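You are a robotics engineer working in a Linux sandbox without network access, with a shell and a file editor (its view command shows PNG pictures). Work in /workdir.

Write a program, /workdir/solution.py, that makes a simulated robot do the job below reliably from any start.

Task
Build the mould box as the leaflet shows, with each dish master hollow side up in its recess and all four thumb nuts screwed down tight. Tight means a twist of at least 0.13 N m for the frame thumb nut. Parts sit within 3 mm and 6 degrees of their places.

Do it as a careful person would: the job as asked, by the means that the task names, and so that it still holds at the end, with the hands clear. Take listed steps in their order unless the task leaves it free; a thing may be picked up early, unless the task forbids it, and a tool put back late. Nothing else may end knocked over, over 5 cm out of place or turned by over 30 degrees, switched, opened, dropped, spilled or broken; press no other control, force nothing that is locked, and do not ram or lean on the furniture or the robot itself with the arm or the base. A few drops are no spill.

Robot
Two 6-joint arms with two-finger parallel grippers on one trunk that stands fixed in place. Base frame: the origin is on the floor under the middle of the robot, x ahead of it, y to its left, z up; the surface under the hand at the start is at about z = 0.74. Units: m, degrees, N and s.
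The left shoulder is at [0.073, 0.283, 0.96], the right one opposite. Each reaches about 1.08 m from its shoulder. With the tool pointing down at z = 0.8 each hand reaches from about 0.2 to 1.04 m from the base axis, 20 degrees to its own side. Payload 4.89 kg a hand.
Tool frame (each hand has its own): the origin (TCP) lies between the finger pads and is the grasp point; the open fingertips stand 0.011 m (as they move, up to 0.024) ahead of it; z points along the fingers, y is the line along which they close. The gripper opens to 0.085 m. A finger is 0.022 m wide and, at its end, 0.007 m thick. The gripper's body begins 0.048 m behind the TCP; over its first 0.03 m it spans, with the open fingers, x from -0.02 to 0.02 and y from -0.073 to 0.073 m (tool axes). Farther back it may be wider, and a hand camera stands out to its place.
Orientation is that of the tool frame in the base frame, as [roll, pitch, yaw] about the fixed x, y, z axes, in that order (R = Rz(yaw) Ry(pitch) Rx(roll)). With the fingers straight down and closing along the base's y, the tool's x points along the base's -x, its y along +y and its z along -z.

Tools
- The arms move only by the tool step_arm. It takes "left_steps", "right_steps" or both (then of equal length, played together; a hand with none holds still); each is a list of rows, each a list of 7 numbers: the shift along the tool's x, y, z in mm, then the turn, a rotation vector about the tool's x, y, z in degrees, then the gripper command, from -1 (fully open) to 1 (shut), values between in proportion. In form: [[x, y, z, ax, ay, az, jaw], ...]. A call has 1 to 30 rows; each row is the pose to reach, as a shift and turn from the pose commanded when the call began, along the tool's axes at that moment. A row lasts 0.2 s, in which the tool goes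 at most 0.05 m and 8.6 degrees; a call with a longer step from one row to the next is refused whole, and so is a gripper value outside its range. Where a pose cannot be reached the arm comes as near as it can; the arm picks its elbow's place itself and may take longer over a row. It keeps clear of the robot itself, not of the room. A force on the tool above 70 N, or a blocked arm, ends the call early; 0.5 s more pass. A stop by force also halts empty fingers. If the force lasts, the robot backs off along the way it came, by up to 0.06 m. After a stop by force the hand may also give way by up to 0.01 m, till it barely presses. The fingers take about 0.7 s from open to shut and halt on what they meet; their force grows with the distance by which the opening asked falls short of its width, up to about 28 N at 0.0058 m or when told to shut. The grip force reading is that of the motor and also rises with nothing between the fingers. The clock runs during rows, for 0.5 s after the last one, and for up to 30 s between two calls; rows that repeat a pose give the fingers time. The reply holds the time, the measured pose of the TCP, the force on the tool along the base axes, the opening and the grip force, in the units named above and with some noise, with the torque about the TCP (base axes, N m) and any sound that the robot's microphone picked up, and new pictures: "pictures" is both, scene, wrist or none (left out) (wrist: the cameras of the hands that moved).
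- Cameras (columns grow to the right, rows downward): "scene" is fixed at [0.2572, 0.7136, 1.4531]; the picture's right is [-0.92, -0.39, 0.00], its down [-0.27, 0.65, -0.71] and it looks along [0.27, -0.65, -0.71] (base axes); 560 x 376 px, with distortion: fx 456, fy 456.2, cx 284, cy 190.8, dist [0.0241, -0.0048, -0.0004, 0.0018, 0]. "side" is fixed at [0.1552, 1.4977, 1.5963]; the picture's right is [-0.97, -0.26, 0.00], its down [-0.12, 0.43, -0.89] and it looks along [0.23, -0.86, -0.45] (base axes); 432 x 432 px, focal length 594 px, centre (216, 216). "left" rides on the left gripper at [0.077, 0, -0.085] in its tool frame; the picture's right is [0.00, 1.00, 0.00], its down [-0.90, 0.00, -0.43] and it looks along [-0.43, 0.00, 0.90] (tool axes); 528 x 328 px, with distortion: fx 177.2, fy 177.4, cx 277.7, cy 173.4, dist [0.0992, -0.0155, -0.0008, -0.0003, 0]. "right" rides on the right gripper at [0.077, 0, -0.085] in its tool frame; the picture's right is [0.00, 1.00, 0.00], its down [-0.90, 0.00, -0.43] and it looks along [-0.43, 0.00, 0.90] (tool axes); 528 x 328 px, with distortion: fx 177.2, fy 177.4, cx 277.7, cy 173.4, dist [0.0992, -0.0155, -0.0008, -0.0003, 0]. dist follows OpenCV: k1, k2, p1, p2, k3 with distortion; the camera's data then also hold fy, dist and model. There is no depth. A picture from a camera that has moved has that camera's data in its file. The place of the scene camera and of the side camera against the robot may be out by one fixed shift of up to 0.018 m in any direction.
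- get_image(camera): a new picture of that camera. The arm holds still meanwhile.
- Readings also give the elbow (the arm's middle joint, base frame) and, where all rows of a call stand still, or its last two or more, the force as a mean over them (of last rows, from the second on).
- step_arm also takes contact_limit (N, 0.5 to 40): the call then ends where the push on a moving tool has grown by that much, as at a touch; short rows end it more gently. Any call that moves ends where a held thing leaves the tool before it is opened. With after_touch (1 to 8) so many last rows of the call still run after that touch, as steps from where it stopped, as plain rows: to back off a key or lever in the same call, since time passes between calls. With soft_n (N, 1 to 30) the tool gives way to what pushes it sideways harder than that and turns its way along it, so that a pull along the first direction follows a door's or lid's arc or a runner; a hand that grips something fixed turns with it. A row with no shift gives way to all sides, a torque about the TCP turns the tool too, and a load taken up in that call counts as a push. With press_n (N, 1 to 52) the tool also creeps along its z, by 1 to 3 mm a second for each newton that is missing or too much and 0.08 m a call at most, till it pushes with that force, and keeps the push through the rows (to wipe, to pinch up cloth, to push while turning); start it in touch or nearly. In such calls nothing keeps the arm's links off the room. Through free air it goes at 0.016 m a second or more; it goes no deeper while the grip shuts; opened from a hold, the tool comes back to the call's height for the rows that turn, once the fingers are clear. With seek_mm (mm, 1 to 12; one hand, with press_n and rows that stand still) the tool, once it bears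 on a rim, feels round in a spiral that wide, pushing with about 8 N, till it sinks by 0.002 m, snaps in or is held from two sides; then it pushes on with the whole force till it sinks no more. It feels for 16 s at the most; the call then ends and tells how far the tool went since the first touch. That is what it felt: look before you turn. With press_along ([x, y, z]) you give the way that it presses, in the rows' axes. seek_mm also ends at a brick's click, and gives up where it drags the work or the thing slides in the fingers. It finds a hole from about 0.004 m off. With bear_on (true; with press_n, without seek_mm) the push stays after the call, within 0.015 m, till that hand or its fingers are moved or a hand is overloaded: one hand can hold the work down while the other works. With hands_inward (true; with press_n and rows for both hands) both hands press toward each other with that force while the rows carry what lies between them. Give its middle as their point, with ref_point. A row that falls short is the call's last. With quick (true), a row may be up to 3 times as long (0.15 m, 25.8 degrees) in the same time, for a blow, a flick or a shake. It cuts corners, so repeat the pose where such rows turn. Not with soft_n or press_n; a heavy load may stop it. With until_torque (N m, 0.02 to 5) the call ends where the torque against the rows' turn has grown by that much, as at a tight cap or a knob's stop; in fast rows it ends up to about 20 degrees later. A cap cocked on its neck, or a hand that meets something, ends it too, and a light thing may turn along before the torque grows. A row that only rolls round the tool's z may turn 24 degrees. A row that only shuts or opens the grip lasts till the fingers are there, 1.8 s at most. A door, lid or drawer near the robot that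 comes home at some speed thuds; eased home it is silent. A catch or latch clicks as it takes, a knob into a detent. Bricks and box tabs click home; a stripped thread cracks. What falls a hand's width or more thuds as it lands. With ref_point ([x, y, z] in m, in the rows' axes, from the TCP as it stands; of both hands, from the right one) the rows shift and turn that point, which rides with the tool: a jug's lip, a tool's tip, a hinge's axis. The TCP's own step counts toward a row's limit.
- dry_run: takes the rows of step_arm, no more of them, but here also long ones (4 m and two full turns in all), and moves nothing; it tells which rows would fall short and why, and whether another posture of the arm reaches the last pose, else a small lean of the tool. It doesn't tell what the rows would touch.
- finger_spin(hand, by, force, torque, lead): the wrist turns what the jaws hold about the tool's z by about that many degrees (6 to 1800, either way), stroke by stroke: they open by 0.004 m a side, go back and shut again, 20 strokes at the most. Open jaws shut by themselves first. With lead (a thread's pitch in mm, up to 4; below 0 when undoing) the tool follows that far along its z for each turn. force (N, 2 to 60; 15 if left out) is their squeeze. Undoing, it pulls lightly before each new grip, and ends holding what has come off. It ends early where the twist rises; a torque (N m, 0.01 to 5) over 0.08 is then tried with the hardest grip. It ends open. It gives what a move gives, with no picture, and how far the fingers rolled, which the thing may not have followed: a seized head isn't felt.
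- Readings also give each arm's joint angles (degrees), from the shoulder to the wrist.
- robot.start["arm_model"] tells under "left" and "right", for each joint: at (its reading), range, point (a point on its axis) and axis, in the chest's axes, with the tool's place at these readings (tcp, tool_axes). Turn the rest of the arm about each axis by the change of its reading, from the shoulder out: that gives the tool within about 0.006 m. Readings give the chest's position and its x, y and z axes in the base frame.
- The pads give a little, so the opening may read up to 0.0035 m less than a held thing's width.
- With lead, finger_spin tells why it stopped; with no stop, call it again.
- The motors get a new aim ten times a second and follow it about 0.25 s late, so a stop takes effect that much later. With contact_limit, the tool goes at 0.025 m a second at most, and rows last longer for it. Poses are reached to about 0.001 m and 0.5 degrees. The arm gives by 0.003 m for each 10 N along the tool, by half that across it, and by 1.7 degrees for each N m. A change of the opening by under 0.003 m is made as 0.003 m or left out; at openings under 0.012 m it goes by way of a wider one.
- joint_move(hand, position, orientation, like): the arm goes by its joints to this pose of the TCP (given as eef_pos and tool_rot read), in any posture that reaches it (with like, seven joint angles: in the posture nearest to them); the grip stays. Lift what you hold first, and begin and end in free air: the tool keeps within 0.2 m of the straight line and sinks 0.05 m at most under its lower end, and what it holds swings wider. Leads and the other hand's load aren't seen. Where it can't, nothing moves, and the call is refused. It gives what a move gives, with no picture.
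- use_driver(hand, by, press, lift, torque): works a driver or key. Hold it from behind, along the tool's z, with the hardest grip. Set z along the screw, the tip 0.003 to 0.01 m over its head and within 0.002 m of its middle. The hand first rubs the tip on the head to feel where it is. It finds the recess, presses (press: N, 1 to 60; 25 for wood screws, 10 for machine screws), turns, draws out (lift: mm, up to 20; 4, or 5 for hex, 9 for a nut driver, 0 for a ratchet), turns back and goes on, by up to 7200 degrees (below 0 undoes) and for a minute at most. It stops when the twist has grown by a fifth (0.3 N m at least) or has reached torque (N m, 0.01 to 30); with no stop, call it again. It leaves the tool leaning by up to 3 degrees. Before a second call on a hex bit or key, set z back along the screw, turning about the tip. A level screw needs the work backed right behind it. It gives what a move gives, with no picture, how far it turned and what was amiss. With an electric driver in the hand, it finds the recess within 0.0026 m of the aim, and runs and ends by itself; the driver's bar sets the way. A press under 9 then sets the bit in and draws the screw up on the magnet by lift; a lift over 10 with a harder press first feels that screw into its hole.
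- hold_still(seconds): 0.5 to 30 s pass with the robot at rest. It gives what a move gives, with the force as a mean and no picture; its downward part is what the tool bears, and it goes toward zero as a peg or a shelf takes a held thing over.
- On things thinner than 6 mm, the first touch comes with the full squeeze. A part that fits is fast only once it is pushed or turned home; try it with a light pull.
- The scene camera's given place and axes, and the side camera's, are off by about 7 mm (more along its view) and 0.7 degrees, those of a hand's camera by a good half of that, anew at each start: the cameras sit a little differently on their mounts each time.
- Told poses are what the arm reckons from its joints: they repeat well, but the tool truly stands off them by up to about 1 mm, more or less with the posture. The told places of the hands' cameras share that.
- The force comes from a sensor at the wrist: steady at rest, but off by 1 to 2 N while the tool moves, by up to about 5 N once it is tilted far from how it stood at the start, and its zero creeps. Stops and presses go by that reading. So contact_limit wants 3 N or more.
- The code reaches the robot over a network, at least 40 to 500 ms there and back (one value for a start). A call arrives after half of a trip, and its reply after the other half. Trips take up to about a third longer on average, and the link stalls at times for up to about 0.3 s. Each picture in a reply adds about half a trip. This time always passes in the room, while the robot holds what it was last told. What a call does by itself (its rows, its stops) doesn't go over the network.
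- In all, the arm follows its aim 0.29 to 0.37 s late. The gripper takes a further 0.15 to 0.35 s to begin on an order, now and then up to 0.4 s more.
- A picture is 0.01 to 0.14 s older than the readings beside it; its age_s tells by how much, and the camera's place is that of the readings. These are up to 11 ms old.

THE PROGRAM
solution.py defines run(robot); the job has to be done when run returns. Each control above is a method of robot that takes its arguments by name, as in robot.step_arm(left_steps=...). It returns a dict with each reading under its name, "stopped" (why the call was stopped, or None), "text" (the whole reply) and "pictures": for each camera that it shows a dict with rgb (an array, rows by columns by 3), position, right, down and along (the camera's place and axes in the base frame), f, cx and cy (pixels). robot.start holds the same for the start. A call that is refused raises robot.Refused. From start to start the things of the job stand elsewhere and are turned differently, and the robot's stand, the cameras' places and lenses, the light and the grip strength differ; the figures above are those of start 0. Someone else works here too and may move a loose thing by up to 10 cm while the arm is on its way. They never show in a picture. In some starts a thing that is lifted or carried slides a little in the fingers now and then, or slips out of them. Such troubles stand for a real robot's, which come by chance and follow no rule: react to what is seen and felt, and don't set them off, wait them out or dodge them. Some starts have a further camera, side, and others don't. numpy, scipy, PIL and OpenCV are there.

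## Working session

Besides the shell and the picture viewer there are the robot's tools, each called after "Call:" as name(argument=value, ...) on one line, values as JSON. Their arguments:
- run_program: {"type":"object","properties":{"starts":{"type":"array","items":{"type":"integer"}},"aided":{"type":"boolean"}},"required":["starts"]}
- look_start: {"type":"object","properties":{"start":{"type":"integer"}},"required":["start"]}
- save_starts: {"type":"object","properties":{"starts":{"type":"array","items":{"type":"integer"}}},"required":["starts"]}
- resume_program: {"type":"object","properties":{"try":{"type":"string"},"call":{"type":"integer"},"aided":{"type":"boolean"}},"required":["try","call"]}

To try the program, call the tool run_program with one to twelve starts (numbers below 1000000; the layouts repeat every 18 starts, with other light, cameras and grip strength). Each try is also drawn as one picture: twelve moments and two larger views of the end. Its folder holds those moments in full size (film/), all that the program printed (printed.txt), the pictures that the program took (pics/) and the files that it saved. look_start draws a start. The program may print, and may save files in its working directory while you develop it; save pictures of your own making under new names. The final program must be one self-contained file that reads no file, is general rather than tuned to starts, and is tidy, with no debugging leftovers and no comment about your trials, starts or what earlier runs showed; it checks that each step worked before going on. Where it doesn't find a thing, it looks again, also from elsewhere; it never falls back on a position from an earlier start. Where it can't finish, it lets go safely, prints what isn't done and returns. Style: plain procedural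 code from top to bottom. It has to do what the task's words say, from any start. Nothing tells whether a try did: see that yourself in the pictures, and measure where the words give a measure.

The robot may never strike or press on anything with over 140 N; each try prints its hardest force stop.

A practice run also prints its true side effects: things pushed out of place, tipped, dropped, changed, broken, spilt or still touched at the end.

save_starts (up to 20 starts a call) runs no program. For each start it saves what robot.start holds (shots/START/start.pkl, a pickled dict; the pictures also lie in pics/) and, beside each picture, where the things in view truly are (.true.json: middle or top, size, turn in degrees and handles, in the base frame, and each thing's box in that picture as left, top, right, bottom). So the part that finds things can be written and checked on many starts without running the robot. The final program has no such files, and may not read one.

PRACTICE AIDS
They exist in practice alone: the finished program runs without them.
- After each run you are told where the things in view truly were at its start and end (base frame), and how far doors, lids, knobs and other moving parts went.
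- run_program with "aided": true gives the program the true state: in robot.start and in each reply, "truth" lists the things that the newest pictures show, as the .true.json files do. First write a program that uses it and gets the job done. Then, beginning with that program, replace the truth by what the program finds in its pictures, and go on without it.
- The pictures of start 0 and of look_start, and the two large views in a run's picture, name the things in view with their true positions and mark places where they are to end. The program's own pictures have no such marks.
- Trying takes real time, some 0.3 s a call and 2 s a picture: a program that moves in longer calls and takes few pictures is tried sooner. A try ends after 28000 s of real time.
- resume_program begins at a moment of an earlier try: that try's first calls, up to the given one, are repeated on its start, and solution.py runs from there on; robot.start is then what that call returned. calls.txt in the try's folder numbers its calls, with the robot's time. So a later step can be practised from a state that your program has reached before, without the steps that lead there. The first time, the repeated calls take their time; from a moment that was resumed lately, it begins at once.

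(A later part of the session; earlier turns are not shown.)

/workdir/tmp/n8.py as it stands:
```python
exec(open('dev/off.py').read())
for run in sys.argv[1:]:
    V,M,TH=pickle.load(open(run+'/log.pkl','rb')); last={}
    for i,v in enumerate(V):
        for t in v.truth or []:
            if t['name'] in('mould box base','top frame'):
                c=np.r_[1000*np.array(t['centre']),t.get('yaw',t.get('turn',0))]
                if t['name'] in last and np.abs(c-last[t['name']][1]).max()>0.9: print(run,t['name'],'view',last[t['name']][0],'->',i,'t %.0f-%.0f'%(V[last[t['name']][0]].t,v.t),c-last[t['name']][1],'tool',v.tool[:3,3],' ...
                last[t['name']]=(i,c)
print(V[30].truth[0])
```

```bash
cd /workdir && cat src/85_build.py src/90_job.py
```

```text
# ---------------------------------------------------------------- building in

SEARCH = at_height(np.array([(0, 0), (0, 0.9), (0, -0.9), (1.1, 0.6), (-1.1, -0.6), (1.1, -0.6), (-1.1, 0.6)]), 0)
TIGHT = 0.13


def built_shape():
    """The base together with what has been built onto it."""
    parts = [(np.eye(4), world.base.shape)] + [(thing.seat, thing.shape) for thing in world.things if thing.seat is not None]
    return make_shape(np.vstack([moved_edges(seat, shape.edges) for seat, shape in parts]),
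                      [planes for seat, shape in parts for planes in moved_solids(seat, shape.solids)], world.base.shape.corners, 1)


def measure_base(views, others=(), slack=(2, 2, 0.1, 0.03, 0.03, 0.3)):
    """The base's pose as these views show it."""
    loose = [planes for thing in neighbours(world.base.pose[:3, 3], 50) if thing.seat is None and thing.kind in SMALL_PARTS
             for planes in moved_solids(thing.pose, thing.shape.solids)]
    base, backing = fit(views, built_shape(), world.base.pose, slack, (4, 3, 2, 1.5), loose + list(others))
    note("base", base, backing)
    if backing < 0.4:
        world.base_lost = True
        raise Trouble("the base is not where it was")
    return base


def book_base(pose):
    world.base.pose, world.base_lost = pose, False
    for thing in world.things:
        if thing.seat is not None:
            thing.pose = pose @ thing.seat


def find_base_again():
    middle, shape = world.base.pose[:2, 3], built_shape()
    views = views_round_base("left", world.base.pose)[:3]
    found = find_flat(views, SHAPES["base"], BASE_TOP, (10, 10, 3, 1, 1, 3), (), middle - 130, middle + 130)[0]
    guesses = [world.base.pose] + [found @ flat(yaw=yaw) for yaw in (0, 90, 180, 270)]
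    pose, backing = best_fit(views, shape, guesses, (5, 5, 3, 1, 1, 3))
    if backing > 0.4:
        book_base(pose)


def line_up(plan, seat):
    """Looks at the part and the base together. Gives the tool pose that puts the part on its seat."""
    view = measure_hold(plan)
    return measure_base([view], moved_solids(view.tool @ plan.held, plan.shape.solids, 1.5)) @ seat @ inverse(plan.held)


def hover_over(plan, seat, entry):
    """Brings the part to just above the height at which it enters. Gives the tool pose that puts it on its seat,
    or None if it meets something on the way."""
    travel(plan.hand, raised(world.base.pose @ seat @ inverse(plan.held), entry + 25))
    if steer(plan.hand, raised(line_up(plan, seat), entry + 4), pace=5, rest=1, contact_limit=5):
        return line_up(plan, seat)
    note("met", plan)
    return None


def seated(left, entry):
    return left < min(entry / 2, 4)


def slide_home(plan, goal, entry):
    """Lowers the part, giving way to whatever pushes it sideways. Where one end of a wall catches on its post,
    the wall is shifted toward the other. Gives how far above its seat the part stays."""
    hand, left = plan.hand, entry + 3
    steer(hand, raised(goal, left), pace=8, contact_limit=5)
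    free = felt_by(hand)
    for _ in range(9):
        entering = plan.kind == "wall" and left > entry - 8
        steer(hand, raised(goal, left - 6 if entering else -4), pace=3, contact_limit=5)
        move(hand, raised(world.aim[hand], -2.5))
        push = felt_by(hand) - free
        left, sideways = tool(hand)[2, 3] - goal[2, 3], np.linalg.norm(push[:2])
        lever = push[3:] @ tool(hand)[:3, 1] / max(push[2], 1) - plan.held[0, 3]
        note("insert", plan, left, push[:3], lever)
        shift = np.r_[push[:2] / max(5, sideways), 0] * (sideways > 1.2)
        goal = shifted(goal, shift)
        if entering and push[2] > 2.5 and abs(lever) > 45 and left > entry - 8:
            goal, left = shifted(goal, -0.6 * np.sign(lever) * goal[:3, 0]), entry + 3
            move(hand, raised(world.aim[hand], 7), pace=4)
            steer(hand, raised(goal, left))
            continue
        move(hand, shifted(world.aim[hand], shift + UP * np.clip(push[2] / 3.3, 0, 2.5)))
        if push[2] > 3.5 and (sideways < 1.2 or seated(left, entry)):
            break
    return left


def record_seated(hand, thing, seat):
    """Looks at a part that has just been let go, and books it as built in if it sits on its seat."""
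    thing.pose = world.base.pose @ seat
    move(hand, opening=OPEN)
    views = [look(hand), side_view(hand, thing, world.aim[hand])]
    base = measure_base(views, moved_solids(thing.pose, thing.shape.solids, 1.5), (2, 2, 2, 0.3, 0.3, 0.3))
    others, guesses = screens_at(thing.pose[:3, 3], thing), [raised(base @ seat, height) for height in (0, 4, 8)]
    pose, backing = fit(views, thing.shape, base @ seat, (2, 2, 0.1, 0.1, 0.1, 3), (3, 2, 1.5), others)
    elsewhere = best_fit(views, thing.shape, guesses, (2, 2, 2, 2, 2, 3), (4, 3, 2, 1.5), others)
    note("seated", SimpleNamespace(hand=hand), backing, elsewhere[1], difference(elsewhere[0], pose))
    if elsewhere[1] > backing + 0.1:
        pose, backing = elsewhere
    off = difference(inverse(base) @ pose, seat)
    note("placed", SimpleNamespace(hand=hand), off, backing)
    if backing < 0.5 or np.linalg.norm(off[:2]) > 2.5 or off[2] > 3.5 or np.linalg.norm(off[3:5]) > 4:
        thing.pose = pose
        raise Trouble(f"the {thing.kind} does not sit as it should")
    thing.seat = nudged(seat, off * (1, 1, 0, 0, 0, 1))
    book_base(nudged(world.base.pose, difference(base, world.base.pose) * (0.5, 0.5, 0, 0, 0, 0.5)))


def build_in(plan, seat, entry):
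    """Sets the held part on its seat. Where it stays on the rim, it is tried a little to the side."""
    hand = plan.hand
    for shift in SEARCH[:3] if plan.kind in PANELS else SEARCH:
        goal = hover_over(plan, seat, entry)
        left = entry + 25 if goal is None else slide_home(plan, shifted(goal, plan.goal[:3, :3] @ shift), entry)
        if seated(left, entry) or (plan.kind == "post" and left < entry - 25):
            let_go(hand, plan.grasp.width + 8)
            return record_seated(hand, add_thing(plan.kind, world.base.pose @ seat), seat)
        move(hand, raised(world.aim[hand], max(entry - left, 0) + 12), pace=8, rest=1)
        if plan.kind in PANELS and abs(left - entry) > 2:
            break
    raise Trouble(f"the {plan.kind} does not go in")


def holds_on(hand, free):
    """Draws the tool up a little at a time. Tells whether something holds it back, and then eases off."""
    for rise in (3, 1.5, 1.5, 1.5):
        move(hand, raised(world.aim[hand], rise))
        pull = free[2] - felt_by(hand)[2]
        note("pull", SimpleNamespace(hand=hand), pull, rise)
        if pull > 2.5:
            move(hand, raised(world.aim[hand], -pull / 3))
            return True
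    return False


def start_thread(plan, seat, entry):
    """Sets the nut on its stud and turns it till a light pull shows that the thread has taken."""
    hand = plan.hand
    for shift in SEARCH[:5]:
        goal = hover_over(plan, seat, entry)
        if goal is None:
            break
        free, goal = felt_by(hand), shifted(goal, shift)
        steer(hand, raised(goal, entry + 2), raised(goal, -1), pace=2, contact_limit=3)
        note("touch", plan, tool(hand)[2, 3] - goal[2, 3])
        start, stud = raised(world.aim[hand], -1), make_pose((goal @ plan.held)[:3, 3], world.base.pose[:3, :3])
        move(hand, *(stud @ flat(0, 0, -turn / 360, -turn) @ inverse(stud) @ start for turn in range(0, 89, 8)))
        if holds_on(hand, free):
            let_go(hand, 38)
            return add_thing("nut", world.base.pose @ raised(seat, entry))
        move(hand, raised(world.aim[hand], 6))
    raise Trouble("the nut does not take its thread")


def over_nut(nut):
    """The tool pose in which a stroke on the nut begins; the camera then stays on the robot's side."""
    tilt = spin(np.degrees(np.cross(UP, world.base.pose[:3, 2])))
    return backed(make_pose(nut[:3, 3], tilt @ pointing_down((0, 0, 0), 75)[:3, :3]), fingertip(22) - 2.5)


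def spin_down(seat, strokes):
    """Turns the nut on this stud, which has about so many strokes to go, till the wrist feels it tight.
    Where the fingers slip before that, less of a margin will do. Gives the hand that did it."""
    start = over_nut(world.base.pose @ seat)
    hand = min(HANDS, key=lambda hand: strain(hand, start) + 10 * (hand in world.parked))
    world.opening[hand] = 38
    start = over_nut(measure_base([view_from(hand, raised(start, 30))]) @ seat)
    stopped = not steer(hand, raised(start, 20), start, pace=5, contact_limit=6)
    start = world.aim[hand]
    for margin in [0.07] * (strokes + 4) + [0.04] * 4 + [0.02] * 4:
        if not stopped:
            move(hand, start, turn_pace=23)
            stopped = command("finger_spin", hand=hand, by=150, force=28, torque=TIGHT + margin, lead=1.0)["stopped"]
            world.aim[hand], world.opening[hand] = tool(hand), opening_of(hand)
    tight = "twist" in str(stopped) and opening_of(hand) > 26
    note("spun", SimpleNamespace(hand=hand), world.__dict__.pop("rolled", 0), difference(tool(hand), start)[:3])
    let_go(hand, 36)
    if not tight:
        raise Trouble("the nut does not get tight")
    return hand


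def screw_down(nut, seat):
    try:
        hand = spin_down(seat, 13)
    except Trouble:
        lose(nut)
        raise
    record_seated(hand, nut, seat)


# ---------------------------------------------------------------- the job

# The leaflet's steps: the part, how high above its seat it begins to enter, and its seats on the base.
STEPS = (
    ("round dish", 5, [flat(-40, 40, 7)]),
    ("hexagonal dish", 5, [flat(40, 40, 7)]),
    ("square dish", 5, [flat(-40, -40, 7)]),
    ("triangular dish", 5, [flat(46.5, -42, 7)]),
    ("orange divider", 6, [flat(0, 0, 17)]),
    ("teal divider", 40, [flat(0, 0, 17, 90)]),
    ("post", 68, [flat(STUD * x, STUD * y, 23) for x, y in CORNERS]),
    ("wall", 50, [flat(yaw=yaw) @ flat(0, STUD, 25) for yaw in (0, 90, 180, 270)]),
    ("frame", 14, [flat(0, 0, 54)]),
    ("nut", 6, [flat(STUD * x, STUD * y, 64) for x, y in CORNERS]),
)


def free_seats(kind, seats):
    taken = [thing.seat[:2, 3] for thing in things_of(kind) if thing.seat is not None]
    return [seat for seat in seats if all(np.linalg.norm(seat[:2, 3] - place) > 20 for place in taken)]


def leaning(thing):
    return min(tilt_of(thing.pose @ turn) for turn in same_looking(thing.kind))


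def awkwardness(thing):
    """Parts that stand upright, high and near are taken first; those that gave no grasp before, last."""
    snags = sum(np.linalg.norm(place - thing.pose[:3, 3]) < 20 for place in world.snags)
    return thing.pose[0, 3] / 100 + leaning(thing) - thing.pose[2, 3] / 5 + 200 * snags


def fetch_and_fit(kind, entry, seats):
    """Brings one part of this kind a step on: a nut that is on its stud is screwed down, any other part goes to a seat,
    and one that no grasp serves for that is first set upright on a free spot."""
    thing = min(loose_parts(kind), key=awkwardness)
    for seat in seats:
        if kind == "nut" and np.linalg.norm((world.base.pose @ raised(seat, 5) - thing.pose)[:3, 3]) < 11:
            return screw_down(thing, seat)
    grasps = [grasp for grasp in grasps_of(kind) if grasp.straight or kind != "nut"]
    if plan := leaning(thing) < 30 and pick_up(thing, [(world.base.pose @ seat, 0) for seat in seats], grasps):
        note("plan", plan)
        return (start_thread if kind == "nut" else build_in)(plan, inverse(world.base.pose) @ plan.goal, entry)
    if plan := pick_up(thing, resting_places(kind, thing.pose), grasps_of(kind)):
        note("relay", plan)
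        return set_down(plan, plan.goal)
    for hand in sorted(HANDS, key=lambda hand: -SIDE[hand] * thing.pose[1, 3]):
        if plan := kind in PANELS and pick_up(thing, [(meeting_place(hand), 0)], grasps_across(kind), [hand]):
            note("relay", plan)
            return hand_over(plan)
    world.snags.append(thing.pose[:3, 3])
    lose(thing)
    raise Trouble(f"the {kind} cannot be gripped where it lies")


def tidy_up():
    """After a mishap: frees the hands, and looks for what has fallen or moved."""
    while world.holding:
        put_aside(next(iter(world.holding.values())))
    if world.base_lost:
        find_base_again()
    if world.lost_at is not None:
        place, world.lost_at = world.lost_at, None
        look_about(place)


def build(kind, entry, seats):
    """Does one step of the leaflet."""
    for _ in range(5 * len(seats) + 9):
        if not free_seats(kind, seats):
            return
        try:
            tidy_up()
            if not (loose_parts(kind) or search(kind)):
                break
            fetch_and_fit(kind, entry, free_seats(kind, seats))
        except MISHAPS as trouble:
            note("trouble", trouble)
            print(f"Trying again: {trouble}.")
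    if free_seats(kind, seats):
        raise Trouble(f"the {kind} could not be built in")


def wake(robot):
    world.robot, world.now = robot, dict(robot.start)
    world.aim = {hand: tool(hand) for hand in HANDS}
    world.opening = dict.fromkeys(HANDS, OPEN)
    world.told_mount = {hand: told_mount(hand, robot.start["pictures"][hand]) for hand in HANDS}
    world.things, world.parked, world.holding = [], set(), {}
    world.mishaps, world.snags, world.lost_at, world.base_lost = [], [], None, False


def leave():
    """Sets down whatever is still held, and takes both hands away."""
    for plan in list(world.holding.values()):
        with suppress(*MISHAPS):
            put_aside(plan)
    for hand in HANDS:
        with suppress(*MISHAPS):
            park(hand)


def run(robot):
    wake(robot)
    try:
        take_stock()
        for step in STEPS:
            build(*step)
        for nut in things_of("nut"):
            spin_down(nut.seat, 0)
        print("The mould box is built.")
    except MISHAPS as trouble:
        undone = [kind for kind, _, seats in STEPS if free_seats(kind, seats)] + ["tightening the nuts"]
        print(f"Stopped: {trouble}. Not done: {', '.join(undone)}.")
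    leave()
```

Call:
run_program(starts=[2,9,13,16], aided=true)

```text
start 2: the program ran to its end; ended at 1384 s after 640 calls; force stops 0; side effects: none; picture: runs/030_start2/film.png
truly, at the start (base frame, m): mould box base middle [0.647, -0.038, 0.792], turned -78.0 degrees; round dish master middle [0.415, 0.274, 0.761], turned 123.0 degrees; hexagonal dish master middle [0.462, 0.027, 0.761], turned 24.0 degrees; square dish master middle [0.451, 0.382, 0.757], turned -86.0 degrees; triangular dish master middle [0.372, 0.37, 0.754], turned 37.0 degrees; orange divider middle [0.434, -0.319, 0.773], turned -90.0 degrees; teal divider middle [0.486, -0.319, 0.773], turned -90.0 degrees; grooved corner post middle [0.395, -0.075, 0.776], turned -170.0 degrees; grooved corner post middle [0.488, 0.138, 0.776], turned 63.0 degrees; grooved corner post middle [0.488, -0.201, 0.776], turned -110.0 degrees; grooved corner post middle [0.397, -0.231, 0.776], turned 102.0 degrees; wall panel middle [0.538, -0.319, 0.775], turned -90.0 degrees; wall panel middle [0.59, -0.319, 0.775], turned -90.0 degrees; wall panel middle [0.642, -0.319, 0.775], turned -90.0 degrees; wall panel middle [0.694, -0.319, 0.775], turned -90.0 degrees; top frame middle [0.624, 0.236, 0.765], turned -90.0 degrees
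truly, at the end (base frame, m): mould box base middle [0.647, -0.038, 0.792], turned -78.0 degrees; round dish master middle [0.415, 0.274, 0.761], turned 123.0 degrees; hexagonal dish master middle [0.462, 0.027, 0.761], turned 24.0 degrees; square dish master middle [0.429, 0.186, 0.769], turned 90.0 degrees; triangular dish master middle [0.608, 0.212, 0.759], turned 99.0 degrees; orange divider middle [0.434, -0.319, 0.773], turned -90.0 degrees; teal divider middle [0.486, -0.319, 0.773], turned -90.0 degrees; grooved corner post middle [0.395, -0.075, 0.776], turned -170.0 degrees; grooved corner post middle [0.488, 0.138, 0.776], turned 63.0 degrees; grooved corner post middle [0.488, -0.201, 0.776], turned -110.0 degrees; grooved corner post middle [0.397, -0.231, 0.776], turned 102.0 degrees; wall panel middle [0.538, -0.319, 0.775], turned -90.0 degrees; wall panel middle [0.59, -0.319, 0.775], turned -90.0 degrees; wall panel middle [0.642, -0.319, 0.775], turned -90.0 degrees; wall panel middle [0.694, -0.319, 0.775], turned -90.0 degrees; top frame middle [0.624, 0.236, 0.765], turned -90.0 degrees

start 9: the program ran to its end; ended at 979 s after 303 calls; force stops 0; side effects: none; picture: runs/030_start9/film.png
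truly, at the start (base frame, m): mould box base middle [0.666, -0.084, 0.792], turned -90.0 degrees; round dish master middle [0.525, 0.216, 0.761], turned 67.0 degrees; hexagonal dish master middle [0.433, 0.252, 0.758], turned -87.0 degrees; square dish master middle [0.459, 0.311, 0.761], turned 99.0 degrees; triangular dish master middle [0.517, 0.086, 0.761], turned 56.0 degrees; orange divider middle [0.484, -0.369, 0.773], turned -90.0 degrees; teal divider middle [0.536, -0.369, 0.773], turned -90.0 degrees; grooved corner post middle [0.468, -0.05, 0.776], turned 20.0 degrees; grooved corner post middle [0.556, -0.249, 0.776], turned -179.0 degrees; grooved corner post middle [0.738, -0.226, 0.776], turned 116.0 degrees; grooved corner post middle [0.481, -0.172, 0.776], turned -113.0 degrees; wall panel middle [0.588, -0.369, 0.775], turned -90.0 degrees; wall panel middle [0.64, -0.369, 0.775], turned -90.0 degrees; wall panel middle [0.692, -0.369, 0.775], turned -90.0 degrees; wall panel middle [0.744, -0.369, 0.775], turned -90.0 degrees; top frame middle [0.674, 0.186, 0.765], turned -90.0 degrees
truly, at the end (base frame, m): mould box base middle [0.666, -0.084, 0.792], turned -90.0 degrees; round dish master middle [0.525, 0.216, 0.761], turned 67.0 degrees; hexagonal dish master middle [0.433, 0.252, 0.758], turned -87.0 degrees; square dish master middle [0.459, 0.311, 0.761], turned 99.0 degrees; triangular dish master middle [0.517, 0.086, 0.761], turned 56.0 degrees; orange divider middle [0.484, -0.369, 0.773], turned -90.0 degrees; teal divider middle [0.536, -0.369, 0.773], turned -90.0 degrees; grooved corner post middle [0.468, -0.05, 0.776], turned 20.0 degrees; grooved corner post middle [0.556, -0.249, 0.776], turned -179.0 degrees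; grooved corner post middle [0.738, -0.226, 0.776], turned 116.0 degrees; grooved corner post middle [0.482, -0.172, 0.776], turned -116.0 degrees; wall panel middle [0.588, -0.369, 0.775], turned -90.0 degrees; wall panel middle [0.64, -0.369, 0.775], turned -90.0 degrees; wall panel middle [0.692, -0.369, 0.775], turned -90.0 degrees; wall panel middle [0.744, -0.369, 0.775], turned -90.0 degrees; top frame middle [0.674, 0.186, 0.765], turned -90.0 degrees

start 13: the program ran to its end; ended at 1090 s after 524 calls; force stops 0; side effects: none; picture: runs/030_start13/film.png
truly, at the start (base frame, m): mould box base middle [0.571, -0.004, 0.792], turned -90.0 degrees; round dish master middle [0.427, 0.311, 0.761], turned -121.0 degrees; hexagonal dish master middle [0.404, 0.115, 0.761], turned -75.0 degrees; square dish master middle [0.331, 0.126, 0.757], turned 103.0 degrees; triangular dish master middle [0.39, -0.066, 0.761], turned -45.0 degrees; orange divider middle [0.39, -0.29, 0.773], turned -90.0 degrees; teal divider middle [0.442, -0.29, 0.773], turned -90.0 degrees; grooved corner post middle [0.37, -0.124, 0.776], turned -95.0 degrees; grooved corner post middle [0.41, -0.173, 0.776], turned 40.0 degrees; grooved corner post middle [0.586, -0.145, 0.776], turned -159.0 degrees; grooved corner post middle [0.331, -0.173, 0.767], turned -173.0 degrees; wall panel middle [0.494, -0.29, 0.775], turned -90.0 degrees; wall panel middle [0.546, -0.289, 0.775], turned -90.0 degrees; wall panel middle [0.598, -0.289, 0.775], turned -90.0 degrees; wall panel middle [0.65, -0.289, 0.775], turned -90.0 degrees; top frame middle [0.579, 0.266, 0.765], turned -90.0 degrees
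truly, at the end (base frame, m): mould box base middle [0.571, -0.004, 0.792], turned -90.0 degrees; round dish master middle [0.371, 0.121, 0.761], turned 106.0 degrees; hexagonal dish master middle [0.428, 0.003, 0.761], turned 178.0 degrees; square dish master middle [0.324, 0.125, 0.752], turned 96.0 degrees; triangular dish master middle [0.39, -0.066, 0.761], turned -45.0 degrees; orange divider middle [0.39, -0.29, 0.773], turned -90.0 degrees; teal divider middle [0.442, -0.29, 0.773], turned -90.0 degrees; grooved corner post middle [0.37, -0.124, 0.776], turned -95.0 degrees; grooved corner post middle [0.41, -0.173, 0.776], turned 40.0 degrees; grooved corner post middle [0.586, -0.145, 0.776], turned -159.0 degrees; grooved corner post middle [0.331, -0.173, 0.767], turned -173.0 degrees; wall panel middle [0.494, -0.29, 0.775], turned -90.0 degrees; wall panel middle [0.546, -0.289, 0.775], turned -90.0 degrees; wall panel middle [0.598, -0.289, 0.775], turned -90.0 degrees; wall panel middle [0.65, -0.289, 0.775], turned -90.0 degrees; top frame middle [0.579, 0.266, 0.765], turned -90.0 degrees

start 16: the program ran to its end; ended at 1110 s after 537 calls; force stops 0; side effects: none; picture: runs/030_start16/film.png
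truly, at the start (base frame, m): mould box base middle [0.647, 0.012, 0.792], turned -110.0 degrees; round dish master middle [0.43, 0.284, 0.761], turned -74.0 degrees; hexagonal dish master middle [0.391, 0.137, 0.759], turned -14.0 degrees; square dish master middle [0.403, 0.363, 0.761], turned 169.0 degrees; triangular dish master middle [0.469, 0.174, 0.761], turned -13.0 degrees; orange divider middle [0.434, -0.283, 0.773], turned -91.0 degrees; teal divider middle [0.486, -0.284, 0.773], turned -91.0 degrees; grooved corner post middle [0.554, -0.167, 0.776], turned -108.0 degrees; grooved corner post middle [0.398, -0.337, 0.776], turned -168.0 degrees; grooved corner post middle [0.472, 0.108, 0.776], turned -18.0 degrees; grooved corner post middle [0.726, -0.166, 0.776], turned 46.0 degrees; wall panel middle [0.538, -0.284, 0.775], turned -91.0 degrees; wall panel middle [0.59, -0.285, 0.775], turned -91.0 degrees; wall panel middle [0.642, -0.285, 0.775], turned -91.0 degrees; wall panel middle [0.694, -0.286, 0.775], turned -91.0 degrees; top frame middle [0.629, 0.27, 0.765], turned -91.0 degrees
truly, at the end (base frame, m): mould box base middle [0.647, 0.012, 0.792], turned -110.0 degrees; round dish master middle [0.48, 0.04, 0.761], turned 172.0 degrees; hexagonal dish master middle [0.391, 0.137, 0.759], turned -14.0 degrees; square dish master middle [0.619, 0.24, 0.761], turned 178.0 degrees; triangular dish master middle [0.469, 0.174, 0.761], turned -13.0 degrees; orange divider middle [0.434, -0.283, 0.773], turned -91.0 degrees; teal divider middle [0.486, -0.284, 0.773], turned -91.0 degrees; grooved corner post middle [0.554, -0.167, 0.776], turned -108.0 degrees; grooved corner post middle [0.398, -0.337, 0.776], turned -168.0 degrees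; grooved corner post middle [0.472, 0.108, 0.776], turned -18.0 degrees; grooved corner post middle [0.726, -0.166, 0.776], turned 46.0 degrees; wall panel middle [0.538, -0.284, 0.775], turned -91.0 degrees; wall panel middle [0.59, -0.285, 0.775], turned -91.0 degrees; wall panel middle [0.642, -0.285, 0.775], turned -91.0 degrees; wall panel middle [0.694, -0.286, 0.775], turned -91.0 degrees; top frame middle [0.629, 0.27, 0.765], turned -91.0 degrees
```

```bash
cd /workdir; for s in 2 9; do echo "##### $s"; grep -v "ABOUT\|gripped\|  hold\|mottle\|refit" runs/030_start$s/notes.txt | cut -c1-170 | head -70; done; python3 tmp/n8.py runs/030_start*
```

```text
##### 2
   74 #51 survey [ 0.3  0.1  2.  -0.  -0.2 -0.1]
   74 #51 === MISFLIP nut
   74 #51 STEP nut tilt 180
  135 #64 relay nut right cost 118 open 38 width 22.1 grip 26 heading 10 lean 45 -> heading 0 [473.6 -73.6 761.3]
  140 #66   slid [-6.2  0.   6.1 -0.  -5.6  0. ] 0.38 [ 0.  -0.7  0.3] w 22.1
  152 #74 STEP nut tilt 90
  170 #87 relay nut right cost 133 open 38 width 21.6 grip 26 heading 6 lean 33 -> heading -10 [433.8 186.4 759.8]
  187 #97 === RIGHT nut tilt 180
  187 #97 STEP nut tilt 180
  255 #112 relay nut left cost 120 open 38 width 21.3 grip 26 heading 10 lean 45 -> heading 0 [473.6 -73.6 761.3]
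  260 #114   slid [-6.9 -0.1 10.1 -0.  -9.   0. ] 0.15 [-1.7  1.6 -1.1] w 21.3
  271 #122 STEP nut tilt 90
  292 #135 relay nut left cost 144 open 38 width 21.3 grip 26 heading 1 lean 42 -> heading -30 [433.8 186.4 759.8]
  294 #136    stop: stopped in row 7 (left hand): the held thing left the tool; the commanded pose is now the measured one
  294 #136     heard thud
  294 #136 TROUBLE the nut has slipped out of the fingers 
  307 #145 STEP nut tilt 90
  328 #158 relay nut right cost 129 open 38 width 21.6 grip 26 heading -11 lean 32 -> heading -10 [ 473.6 -113.6  759.3]
  332 #160   slid [-3.4  0.   5.  -0.   4.5  0. ] 0.20 [ 0.4 -0.4 -0.3] w 21.6
  345 #168 STEP nut tilt 180
  452 #189 relay nut right cost 130 open 38 width 22.1 grip 25 heading 43 lean 45 -> heading -0 [433.8 186.4 761.8]
  458 #191   slid [ 1.3  0.1 -2.1 -0.   2.3 -0. ] 0.15 [ 1.1  0.6 -1.1] w 22.1
  471 #199 STEP nut tilt 75
  502 #217 relay nut left cost 106 open 38 width 21.6 grip 26 heading -1 lean 22 -> heading -0 [473.6 -73.6 759.3]
  506 #219   slid [-4.5 -0.   8.2 -0.  10.3  0. ] 0.26 [ 0.9 -1.4 -1. ] w 21.6
  532 #236 === END tilt 0
  532 #236 === MISFLIP nut
  532 #236 STEP nut tilt 180
  584 #251 relay nut left cost 133 open 38 width 19.5 grip 26 heading 86 lean 60 -> heading 6 [433.8 186.4 761.8]
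  604 #262 STEP nut tilt 86
  625 #275 relay nut left cost 132 open 38 width 21.3 grip 26 heading -0 lean 15 -> heading -0 [ 433.6 -153.6  759.2]
  642 #285 === RIGHT nut tilt 180
  642 #285 STEP nut tilt 180
  725 #302 relay nut left cost 129 open 38 width 21.6 grip 26 heading 3 lean 45 -> heading 30 [433.8 186.4 761.8]
  742 #312 STEP nut tilt 90
  759 #325 relay nut left cost 141 open 38 width 21.6 grip 26 heading 30 lean 39 -> heading -0 [ 433.6 -153.6  759.2]
  764 #327   slid [-5.1  0.  10.6  0.  -6.3  0. ] 0.26 [-1.1  0.2 -1. ] w 21.6
  775 #335 === END tilt 0
  775 #335 === MISFLIP nut
  775 #335 STEP nut tilt 180
  862 #352 relay nut left cost 136 open 38 width 21.6 grip 26 heading 40 lean 45 -> heading -0 [433.8 186.4 761.8]
  868 #354   slid [ 1.2 -0.1 -0.7 -0.  -3.  -0. ] 0.21 [ 1.4 -2.3 -1.4] w 21.6
  880 #362 STEP nut tilt 86
  909 #379 relay nut left cost 133 open 38 width 21.6 grip 25 heading -1 lean 27 -> heading -0 [ 493.6 -133.7  759.2]
  926 #389 === RIGHT nut tilt 180
  926 #389 STEP nut tilt 180
  982 #402 relay nut left cost 130 open 38 width 21.6 grip 26 heading 54 lean 45 -> heading -0 [433.8 186.4 761.8]
 1002 #413 STEP nut tilt 77
 1028 #426 relay nut left cost 145 open 38 width 21.3 grip 26 heading -2 lean 30 -> heading -10 [ 493.6 -133.7  759.2]
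 1045 #436 === END tilt 0
 1045 #436 === MISFLIP square dish
 1045 #436 STEP square dish tilt 164
 1064 #449 relay square dish left cost 122 open 56 width 40.0 grip 25 heading -87 lean 44 -> heading -0 [433.8 186.3 772.5]
 1084 #460 STEP square dish tilt 90
 1106 #477 relay square dish left cost 160 open 56 width 40.0 grip 26 heading 0 lean 30 -> heading -0 [613.8 226.3 771.2]
 1110 #479   slid [-0.6 -0.1 -1.2 -0.  -4.1  0.1] 0.21 [ 1.4 -1.6 -1.9] w 40.0
 1123 #487 === RIGHT square dish tilt 180
 1123 #487 STEP square dish tilt 180
 1148 #501 relay square dish left cost 148 open 56 width 40.0 grip 25 heading -90 lean 60 -> heading -0 [433.8 186.3 772.5]
 1168 #512 STEP square dish tilt 90
 1186 #525 relay square dish left cost 154 open 56 width 40.0 grip 26 heading 1 lean 45 -> heading -0 [613.8 226.3 771.2]
 1202 #535 STEP square dish tilt 180
 1225 #549 relay square dish left cost 193 open 56 width 40.0 grip 26 heading -91 lean 60 -> heading 30 [433.8 186.3 772.5]
 1246 #560 STEP square dish tilt 90
 1262 #573 relay square dish left cost 153 open 56 width 40.0 grip 26 heading 31 lean 45 -> heading -0 [613.8 226.3 771.2]
 1279 #583 STEP square dish tilt 180
 1302 #597 relay square dish left cost 145 open 56 width 40.0 grip 25 heading -90 lean 60 -> heading -0 [433.8 186.3 772.5]
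 1309 #600   slid [ 0.8  0.2 -3.2 -0.  -1.7  0. ] 0.15 [ 0.6 -1.5 -1.5] w 40.0
 1322 #608 === END tilt 90
 1322 #608 === MISFLIP triangular dish
##### 9
   43 #19     left hand out of reach, approached as far as the arm can row 5 (row 5: joint 3 at its end (1 is at the shoulder); short by 0.006 m and 2.0 degrees)
   99 #51 survey [ 0.1 -0.2  0.  -0.  -0.1  0.1]
   99 #51 === MISFLIP nut
   99 #51 STEP nut tilt 180
  174 #64 relay nut right cost 145 open 38 width 22.0 grip 36 heading -16 lean 45 -> heading 30 [ 504.  -104.3  761.5]
  176 #65    stop: stopped in row 5 (right hand): the held thing left the tool; the commanded pose is now the measured one
  176 #65 TROUBLE the nut has slipped out of the fingers 
  193 #74 === RIGHT nut tilt 180
  193 #74 STEP nut tilt 180
  236 #81 NO PLAN
  236 #81 === END tilt 0
  236 #81 === MISFLIP nut
  236 #81 STEP nut tilt 180
  403 #106 relay nut left cost 154 open 38 width 22.0 grip 36 heading 76 lean 45 -> heading 60 [ 504.  -104.3  761.5]
  411 #109   slid [1.1 0.1 0.5 0.  5.1 0. ] 0.35 [-0.4 -0.8 -0.1] w 22.0
  446 #126 STEP nut tilt 87
  495 #143 relay nut right cost 153 open 38 width 20.0 grip 36 heading 62 lean 16 -> heading 0 [662.9 176.4 760.3]
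  520 #154 === RIGHT nut tilt 180
  520 #154 STEP nut tilt 180
  589 #167 relay nut right cost 161 open 38 width 21.6 grip 36 heading 81 lean 45 -> heading 30 [ 504.  -104.3  761.5]
  613 #178 STEP nut tilt 90
  645 #192 relay nut left cost 152 open 38 width 21.2 grip 36 heading 31 lean 15 -> heading 30 [662.9 176.4 760.3]
  669 #203 === END tilt 0
  669 #203 === MISFLIP nut
  669 #203 STEP nut tilt 180
  704 #216 relay nut left cost 152 open 38 width 22.0 grip 35 heading -4 lean 30 -> heading 30 [ 504.  -104.3  761.5]
  712 #219   slid [-7.7  0.   4.9  0.  -3.3 -0. ] 0.63 [-1.3 -0.7 -0.6] w 21.6
  729 #227 STEP nut tilt 89
  758 #240 relay nut left cost 181 open 38 width 21.2 grip 36 heading 30 lean 15 -> heading 60 [503.5  15.7 759.8]
  760 #241    stop: stopped in row 4 (left hand): the held thing left the tool; the commanded pose is now the measured one
  760 #241 TROUBLE the nut has slipped out of the fingers 
  777 #250 === RIGHT nut tilt 180
  777 #250 STEP nut tilt 180
  894 #267 relay nut right cost 180 open 38 width 21.2 grip 36 heading -6 lean 30 -> heading -30 [503.5  15.7 761.8]
  917 #278 STEP nut tilt 88
  949 #291 relay nut right cost 150 open 38 width 21.2 grip 36 heading -25 lean 15 -> heading 60 [ 504.  -104.3  759.6]
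  974 #302 === END tilt 0
  974 #302 === MISFLIP triangular dish
  974 #302 STEP triangular dish tilt 180
  974 #302 NO PLAN
  974 #302 STEP triangular dish tilt 180
  974 #302 NO PLAN
  974 #302 STEP triangular dish tilt 180
  974 #302 NO PLAN
  974 #302 STEP triangular dish tilt 180
  974 #302 NO PLAN
  974 #302 STEP triangular dish tilt 180
  974 #302 NO PLAN
  974 #302 === RIGHT triangular dish tilt 0
  974 #302 === END tilt 0
  974 #302 === MISFLIP hexagonal dish
  974 #302 STEP hexagonal dish tilt 165
  974 #302 NO PLAN
  974 #302 STEP hexagonal dish tilt 165
  974 #302 NO PLAN
  974 #302 STEP hexagonal dish tilt 165
  974 #302 NO PLAN
  974 #302 STEP hexagonal dish tilt 165
  974 #302 NO PLAN
  974 #302 STEP hexagonal dish tilt 165
  974 #302 NO PLAN
  974 #302 === RIGHT hexagonal dish tilt 15
  974 #302 === END tilt 15
{'name': 'mould box base', 'centre': [0.666, -0.084, 0.792], 'size': [0.216, 0.216, 0.087], 'yaw': -90.0, 'tilt': 0, 'foot_top_z': [0.749, 0.835]}
```

```bash
cd /workdir && tail -8 runs/030_start2/notes.txt | cut -c1-200; for s in 13 16; do echo "##### $s"; grep -v "ABOUT\|gripped\|  hold\|mottle\|refit" runs/030_start$s/notes.txt | cut -c1-150 | head -70; done; cat tmp/n8.py
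```

```text
 1369 #639 NO PLAN
 1369 #639 STEP triangular dish tilt 90
 1369 #639 NO PLAN
 1369 #639 STEP triangular dish tilt 90
 1369 #639 NO PLAN
 1369 #639 STEP triangular dish tilt 90
 1369 #639 NO PLAN
 1369 #639 === END tilt 90
##### 13
   80 #51 survey [-0.1  0.2  0.1 -0.   0.1 -0.5]
   80 #51 === MISFLIP nut
   80 #51 STEP nut tilt 180
  145 #66 relay nut left cost 113 open 38 width 22.0 grip 43 heading -4 lean 45 -> heading 0 [388.9  15.6 760.8]
  150 #68   slid [-1.4 -0.  -0.5 -0.  -2.2 -0. ] 0.34 [-0.6 -1.7 -0.7] w 22.0
  163 #76 STEP nut tilt 83
  183 #89 relay nut left cost 115 open 38 width 21.3 grip 43 heading 4 lean 47 -> heading 0 [408.7 215.6 758.9]
  200 #99 === RIGHT nut tilt 180
  200 #99 STEP nut tilt 180
  248 #112 relay nut left cost 113 open 38 width 21.3 grip 43 heading 2 lean 45 -> heading 0 [388.9  15.6 760.8]
  266 #122 STEP nut tilt 71
  293 #139 relay nut left cost 117 open 38 width 21.3 grip 43 heading -2 lean 32 -> heading 0 [408.7 215.6 758.9]
  297 #141   slid [  2.    0.   -0.4   0.  -12.8  -0. ] 0.46 [ 0.3 -0.3 -1.7] w 21.3
  310 #149 === END tilt 0
  310 #149 === MISFLIP nut
  310 #149 STEP nut tilt 180
  350 #162 relay nut left cost 117 open 38 width 22.0 grip 43 heading 0 lean 45 -> heading 0 [388.9  15.6 760.8]
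  355 #164   slid [-1.3 -0.  -0.8 -0.  -2.5 -0. ] 0.37 [-0.7 -1.  -1.2] w 22.0
  369 #172 STEP nut tilt 83
  389 #185 relay nut left cost 139 open 38 width 22.0 grip 43 heading 2 lean 30 -> heading 0 [568.6 255.8 759. ]
  394 #187   slid [ -7.    0.    8.4   0.  -10.4  -0. ] 0.17 [-0.7  0.1 -1.8] w 22.0
  408 #195 === RIGHT nut tilt 180
  408 #195 STEP nut tilt 180
  508 #218 relay nut left cost 115 open 38 width 21.5 grip 43 heading 34 lean 45 -> heading 0 [388.9  15.6 760.8]
  513 #220   slid [-1.   0.  -0.7  0.   5.3 -0. ] 0.42 [ 0.4  0.9 -1. ] w 21.5
  525 #228 STEP nut tilt 90
  554 #249 relay nut left cost 153 open 38 width 21.3 grip 43 heading -2 lean 40 -> heading 0 [568.6 255.8 759. ]
  560 #251   slid [-1.5  0.3  5.2  0.  14.4  0. ] 0.17 [ 0.3  1.1 -0.8] w 21.3
  573 #259 === END tilt 0
  573 #259 === MISFLIP nut
  573 #259 STEP nut tilt 180
  629 #272 relay nut left cost 118 open 38 width 21.3 grip 43 heading 77 lean 45 -> heading 0 [388.9  15.6 760.8]
  651 #283 STEP nut tilt 86
  671 #296 relay nut left cost 160 open 38 width 21.3 grip 42 heading -1 lean 30 -> heading 0 [428.7 175.7 758.9]
  675 #298   slid [-8.1 -0.   7.8 -0.  -9.4  0. ] 0.23 [-1.6 -0.5 -1. ] w 21.3
  689 #306 === RIGHT nut tilt 180
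  689 #306 STEP nut tilt 180
  736 #319 relay nut left cost 113 open 38 width 21.5 grip 43 heading -3 lean 45 -> heading 0 [388.9  15.6 760.8]
  754 #329 STEP nut tilt 90
  772 #342 relay nut left cost 157 open 38 width 21.3 grip 43 heading 1 lean 30 -> heading 0 [428.7 175.7 758.9]
  790 #352 === END tilt 0
  790 #352 === MISFLIP hexagonal dish
  790 #352 STEP hexagonal dish tilt 180
  814 #366 relay hexagonal dish left cost 114 open 60 width 44.0 grip 42 heading 75 lean 60 -> heading 0 [388.9  15.6 776.7]
  835 #377 STEP hexagonal dish tilt 90
  865 #394 relay hexagonal dish left cost 231 open 60 width 44.0 grip 43 heading 4 lean 30 -> heading 60 [408.8 115.6 773.6]
  886 #404 === RIGHT hexagonal dish tilt 180
  886 #404 STEP hexagonal dish tilt 180
  905 #417 relay hexagonal dish left cost 112 open 60 width 44.0 grip 42 heading 0 lean 45 -> heading 0 [388.9  15.6 776.7]
  934 #435 === END tilt 0
  934 #435 === MISFLIP round dish
  934 #435 STEP round dish tilt 180
  970 #457 relay round dish left cost 140 open 62 width 46.5 grip 43 heading -4 lean 60 -> heading 0 [408.8 115.6 774.4]
  988 #467 STEP round dish tilt 89
 1012 #480 relay round dish left cost 154 open 62 width 46.5 grip 42 heading -3 lean 15 -> heading 39 [388.6 295.6 772.1]
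 1030 #490 === RIGHT round dish tilt 180
 1030 #490 STEP round dish tilt 180
 1053 #504 relay round dish left cost 142 open 62 width 46.7 grip 42 heading -55 lean 59 -> heading 0 [408.8 115.6 774.4]
 1085 #523 === END tilt 0
##### 16
   78 #51 survey [ 0.3 -0.  -0.8  0.1  0.1 -0.2]
   78 #51 === MISFLIP nut
   78 #51 STEP nut tilt 180
  136 #65 relay nut left cost 115 open 38 width 21.6 grip 22 heading 7 lean 45 -> heading -1 [436.2   2.  761.2]
  141 #67   slid [-4.8 -0.2  5.7  0.  -6.6  0. ] 0.18 [ 0.6 -1.7 -0.4] w 21.6
  155 #75 STEP nut tilt 180
  206 #88 relay nut left cost 117 open 38 width 22.1 grip 22 heading 12 lean 45 -> heading -1 [435.1 -98.  761.1]
  210 #90   slid [-2.7 -0.1 -2.1 -0.   5.   0. ] 0.39 [-0.1  0.3  0.2] w 22.1
  222 #98 STEP nut tilt 90
  242 #111 relay nut left cost 150 open 38 width 21.3 grip 22 heading -11 lean 41 -> heading 29 [436.2   2.  759.2]
  247 #113   slid [-2.8  0.1  5.1 -0.  -5.5 -0. ] 0.23 [-0.3  0.   0.4] w 21.3
  260 #121 === RIGHT nut tilt 180
  260 #121 STEP nut tilt 180
  312 #134 relay nut left cost 117 open 38 width 22.1 grip 22 heading 12 lean 45 -> heading -1 [435.1 -98.  761.1]
  314 #135    stop: stopped in row 6 (left hand): the held thing left the tool; the commanded pose is now the measured one
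  314 #135     heard thud
  314 #135 TROUBLE the nut has slipped out of the fingers 
  328 #144 === END tilt 0
  328 #144 === MISFLIP nut
  328 #144 STEP nut tilt 180
  388 #158 relay nut left cost 118 open 38 width 22.1 grip 22 heading -32 lean 45 -> heading -1 [436.6  42.  761.2]
  406 #168 STEP nut tilt 90
  433 #181 relay nut left cost 123 open 38 width 21.3 grip 21 heading -2 lean 15 -> heading -1 [ 434.9 -118.   759.2]
  450 #191 === RIGHT nut tilt 180
  450 #191 STEP nut tilt 180
  501 #204 relay nut left cost 117 open 38 width 22.1 grip 22 heading -4 lean 45 -> heading -1 [436.6  42.  761.2]
  502 #205    stop: stopped in row 5 (left hand): the held thing left the tool; the commanded pose is now the measured one
  502 #205 TROUBLE the nut has slipped out of the fingers 
  516 #214 === END tilt 0
  516 #214 === MISFLIP nut
  516 #214 STEP nut tilt 180
  568 #228 relay nut left cost 120 open 38 width 22.1 grip 21 heading 58 lean 45 -> heading -1 [436.6  42.  761.2]
  588 #239 STEP nut tilt 85
  611 #252 relay nut left cost 133 open 38 width 21.3 grip 22 heading -5 lean 15 -> heading -1 [ 494.9 -118.6  759.2]
  629 #262 === RIGHT nut tilt 180
  629 #262 STEP nut tilt 180
  684 #275 relay nut left cost 118 open 38 width 21.3 grip 22 heading 2 lean 45 -> heading -31 [436.6  42.  761.2]
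  702 #285 STEP nut tilt 92
  735 #305   missed [-1.  -1.   0.5] w 13.3
  739 #308 TROUBLE the grip missed the nut 
  739 #308 STEP nut tilt 88
  769 #325 relay nut right cost 123 open 38 width 21.6 grip 21 heading 20 lean 30 -> heading -1 [ 494.9 -118.6  759.2]
  785 #335 === END tilt 0
  785 #335 === MISFLIP round dish
  785 #335 STEP round dish tilt 180
  795 #341 TROUBLE the round dish is not where it was 
  811 #350 === RIGHT round dish tilt 180
  811 #350 STEP round dish tilt 180
  849 #368 relay round dish left cost 170 open 62 width 46.8 grip 22 heading 99 lean 60 -> heading -3 [436.6  42.  774.8]
  881 #387 === END tilt 0
  881 #387 === MISFLIP square dish
  881 #387 STEP square dish tilt 180
  903 #401 relay square dish left cost 121 open 56 width 40.0 grip 22 heading -12 lean 60 -> heading -1 [438.9 262.  771.9]
  921 #411 STEP square dish tilt 90
  938 #426 relay square dish left cost 203 open 56 width 40.0 grip 22 heading -1 lean 15 -> heading -1 [618.7 240.1 770.6]
  954 #436 STEP square dish tilt 180
  974 #449 relay square dish left cost 122 open 56 width 40.0 grip 21 heading -0 lean 30 -> heading -1 [438.9 262.  771.9]
  978 #451   slid [ 0.9  0.   1.9 -0.   2.   0. ] 0.22 [-0.6 -0.1  0.2] w 40.0
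  991 #459 STEP square dish tilt 90
 1022 #480 relay square dish left cost 188 open 56 width 40.0 grip 22 heading 1 lean 45 -> heading -1 [618.7 240.1 770.6]
 1039 #490 STEP square dish tilt 180
 1057 #503 relay square dish left cost 122 open 56 width 40.0 grip 22 heading -1 lean 30 -> heading -1 [438.9 262.  771.9]
 1062 #505   slid [ 1.   0.1  1.7 -0.   1.5  0. ] 0.17 [0.1 0.3 0.4] w 40.0
 1074 #513 === RIGHT square dish tilt 90
 1074 #513 STEP square dish tilt 90
 1090 #526 relay square dish left cost 188 open 56 width 40.0 grip 21 heading -1 lean 45 -> heading -1 [618.7 240.1 770.6]
 1094 #528   slid [-5.4 -0.   3.8  0.1 -0.6 -0.3] 0.42 [-1.1 -1.4  0.2] w 40.0
 1106 #536 === END tilt 0
exec(open('dev/off.py').read())
for run in sys.argv[1:]:
    V,M,TH=pickle.load(open(run+'/log.pkl','rb')); last={}
    for i,v in enumerate(V):
        for t in v.truth or []:
            if t['name'] in('mould box base','top frame'):
                c=np.r_[1000*np.array(t['centre']),t.get('yaw',t.get('turn',0))]
                if t['name'] in last and np.abs(c-last[t['name']][1]).max()>0.9: print(run,t['name'],'view',last[t['name']][0],'->',i,'t %.0f-%.0f'%(V[last[t['name']][0]].t,v.t),c-last[t['name']][1],'tool',v.tool[:3,3],'h %.0f lean %.0f'%(heading_of(v.tool),lean_of(v.tool)))
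                last[t['name']]=(i,c)
print(V[30].truth[0])
```

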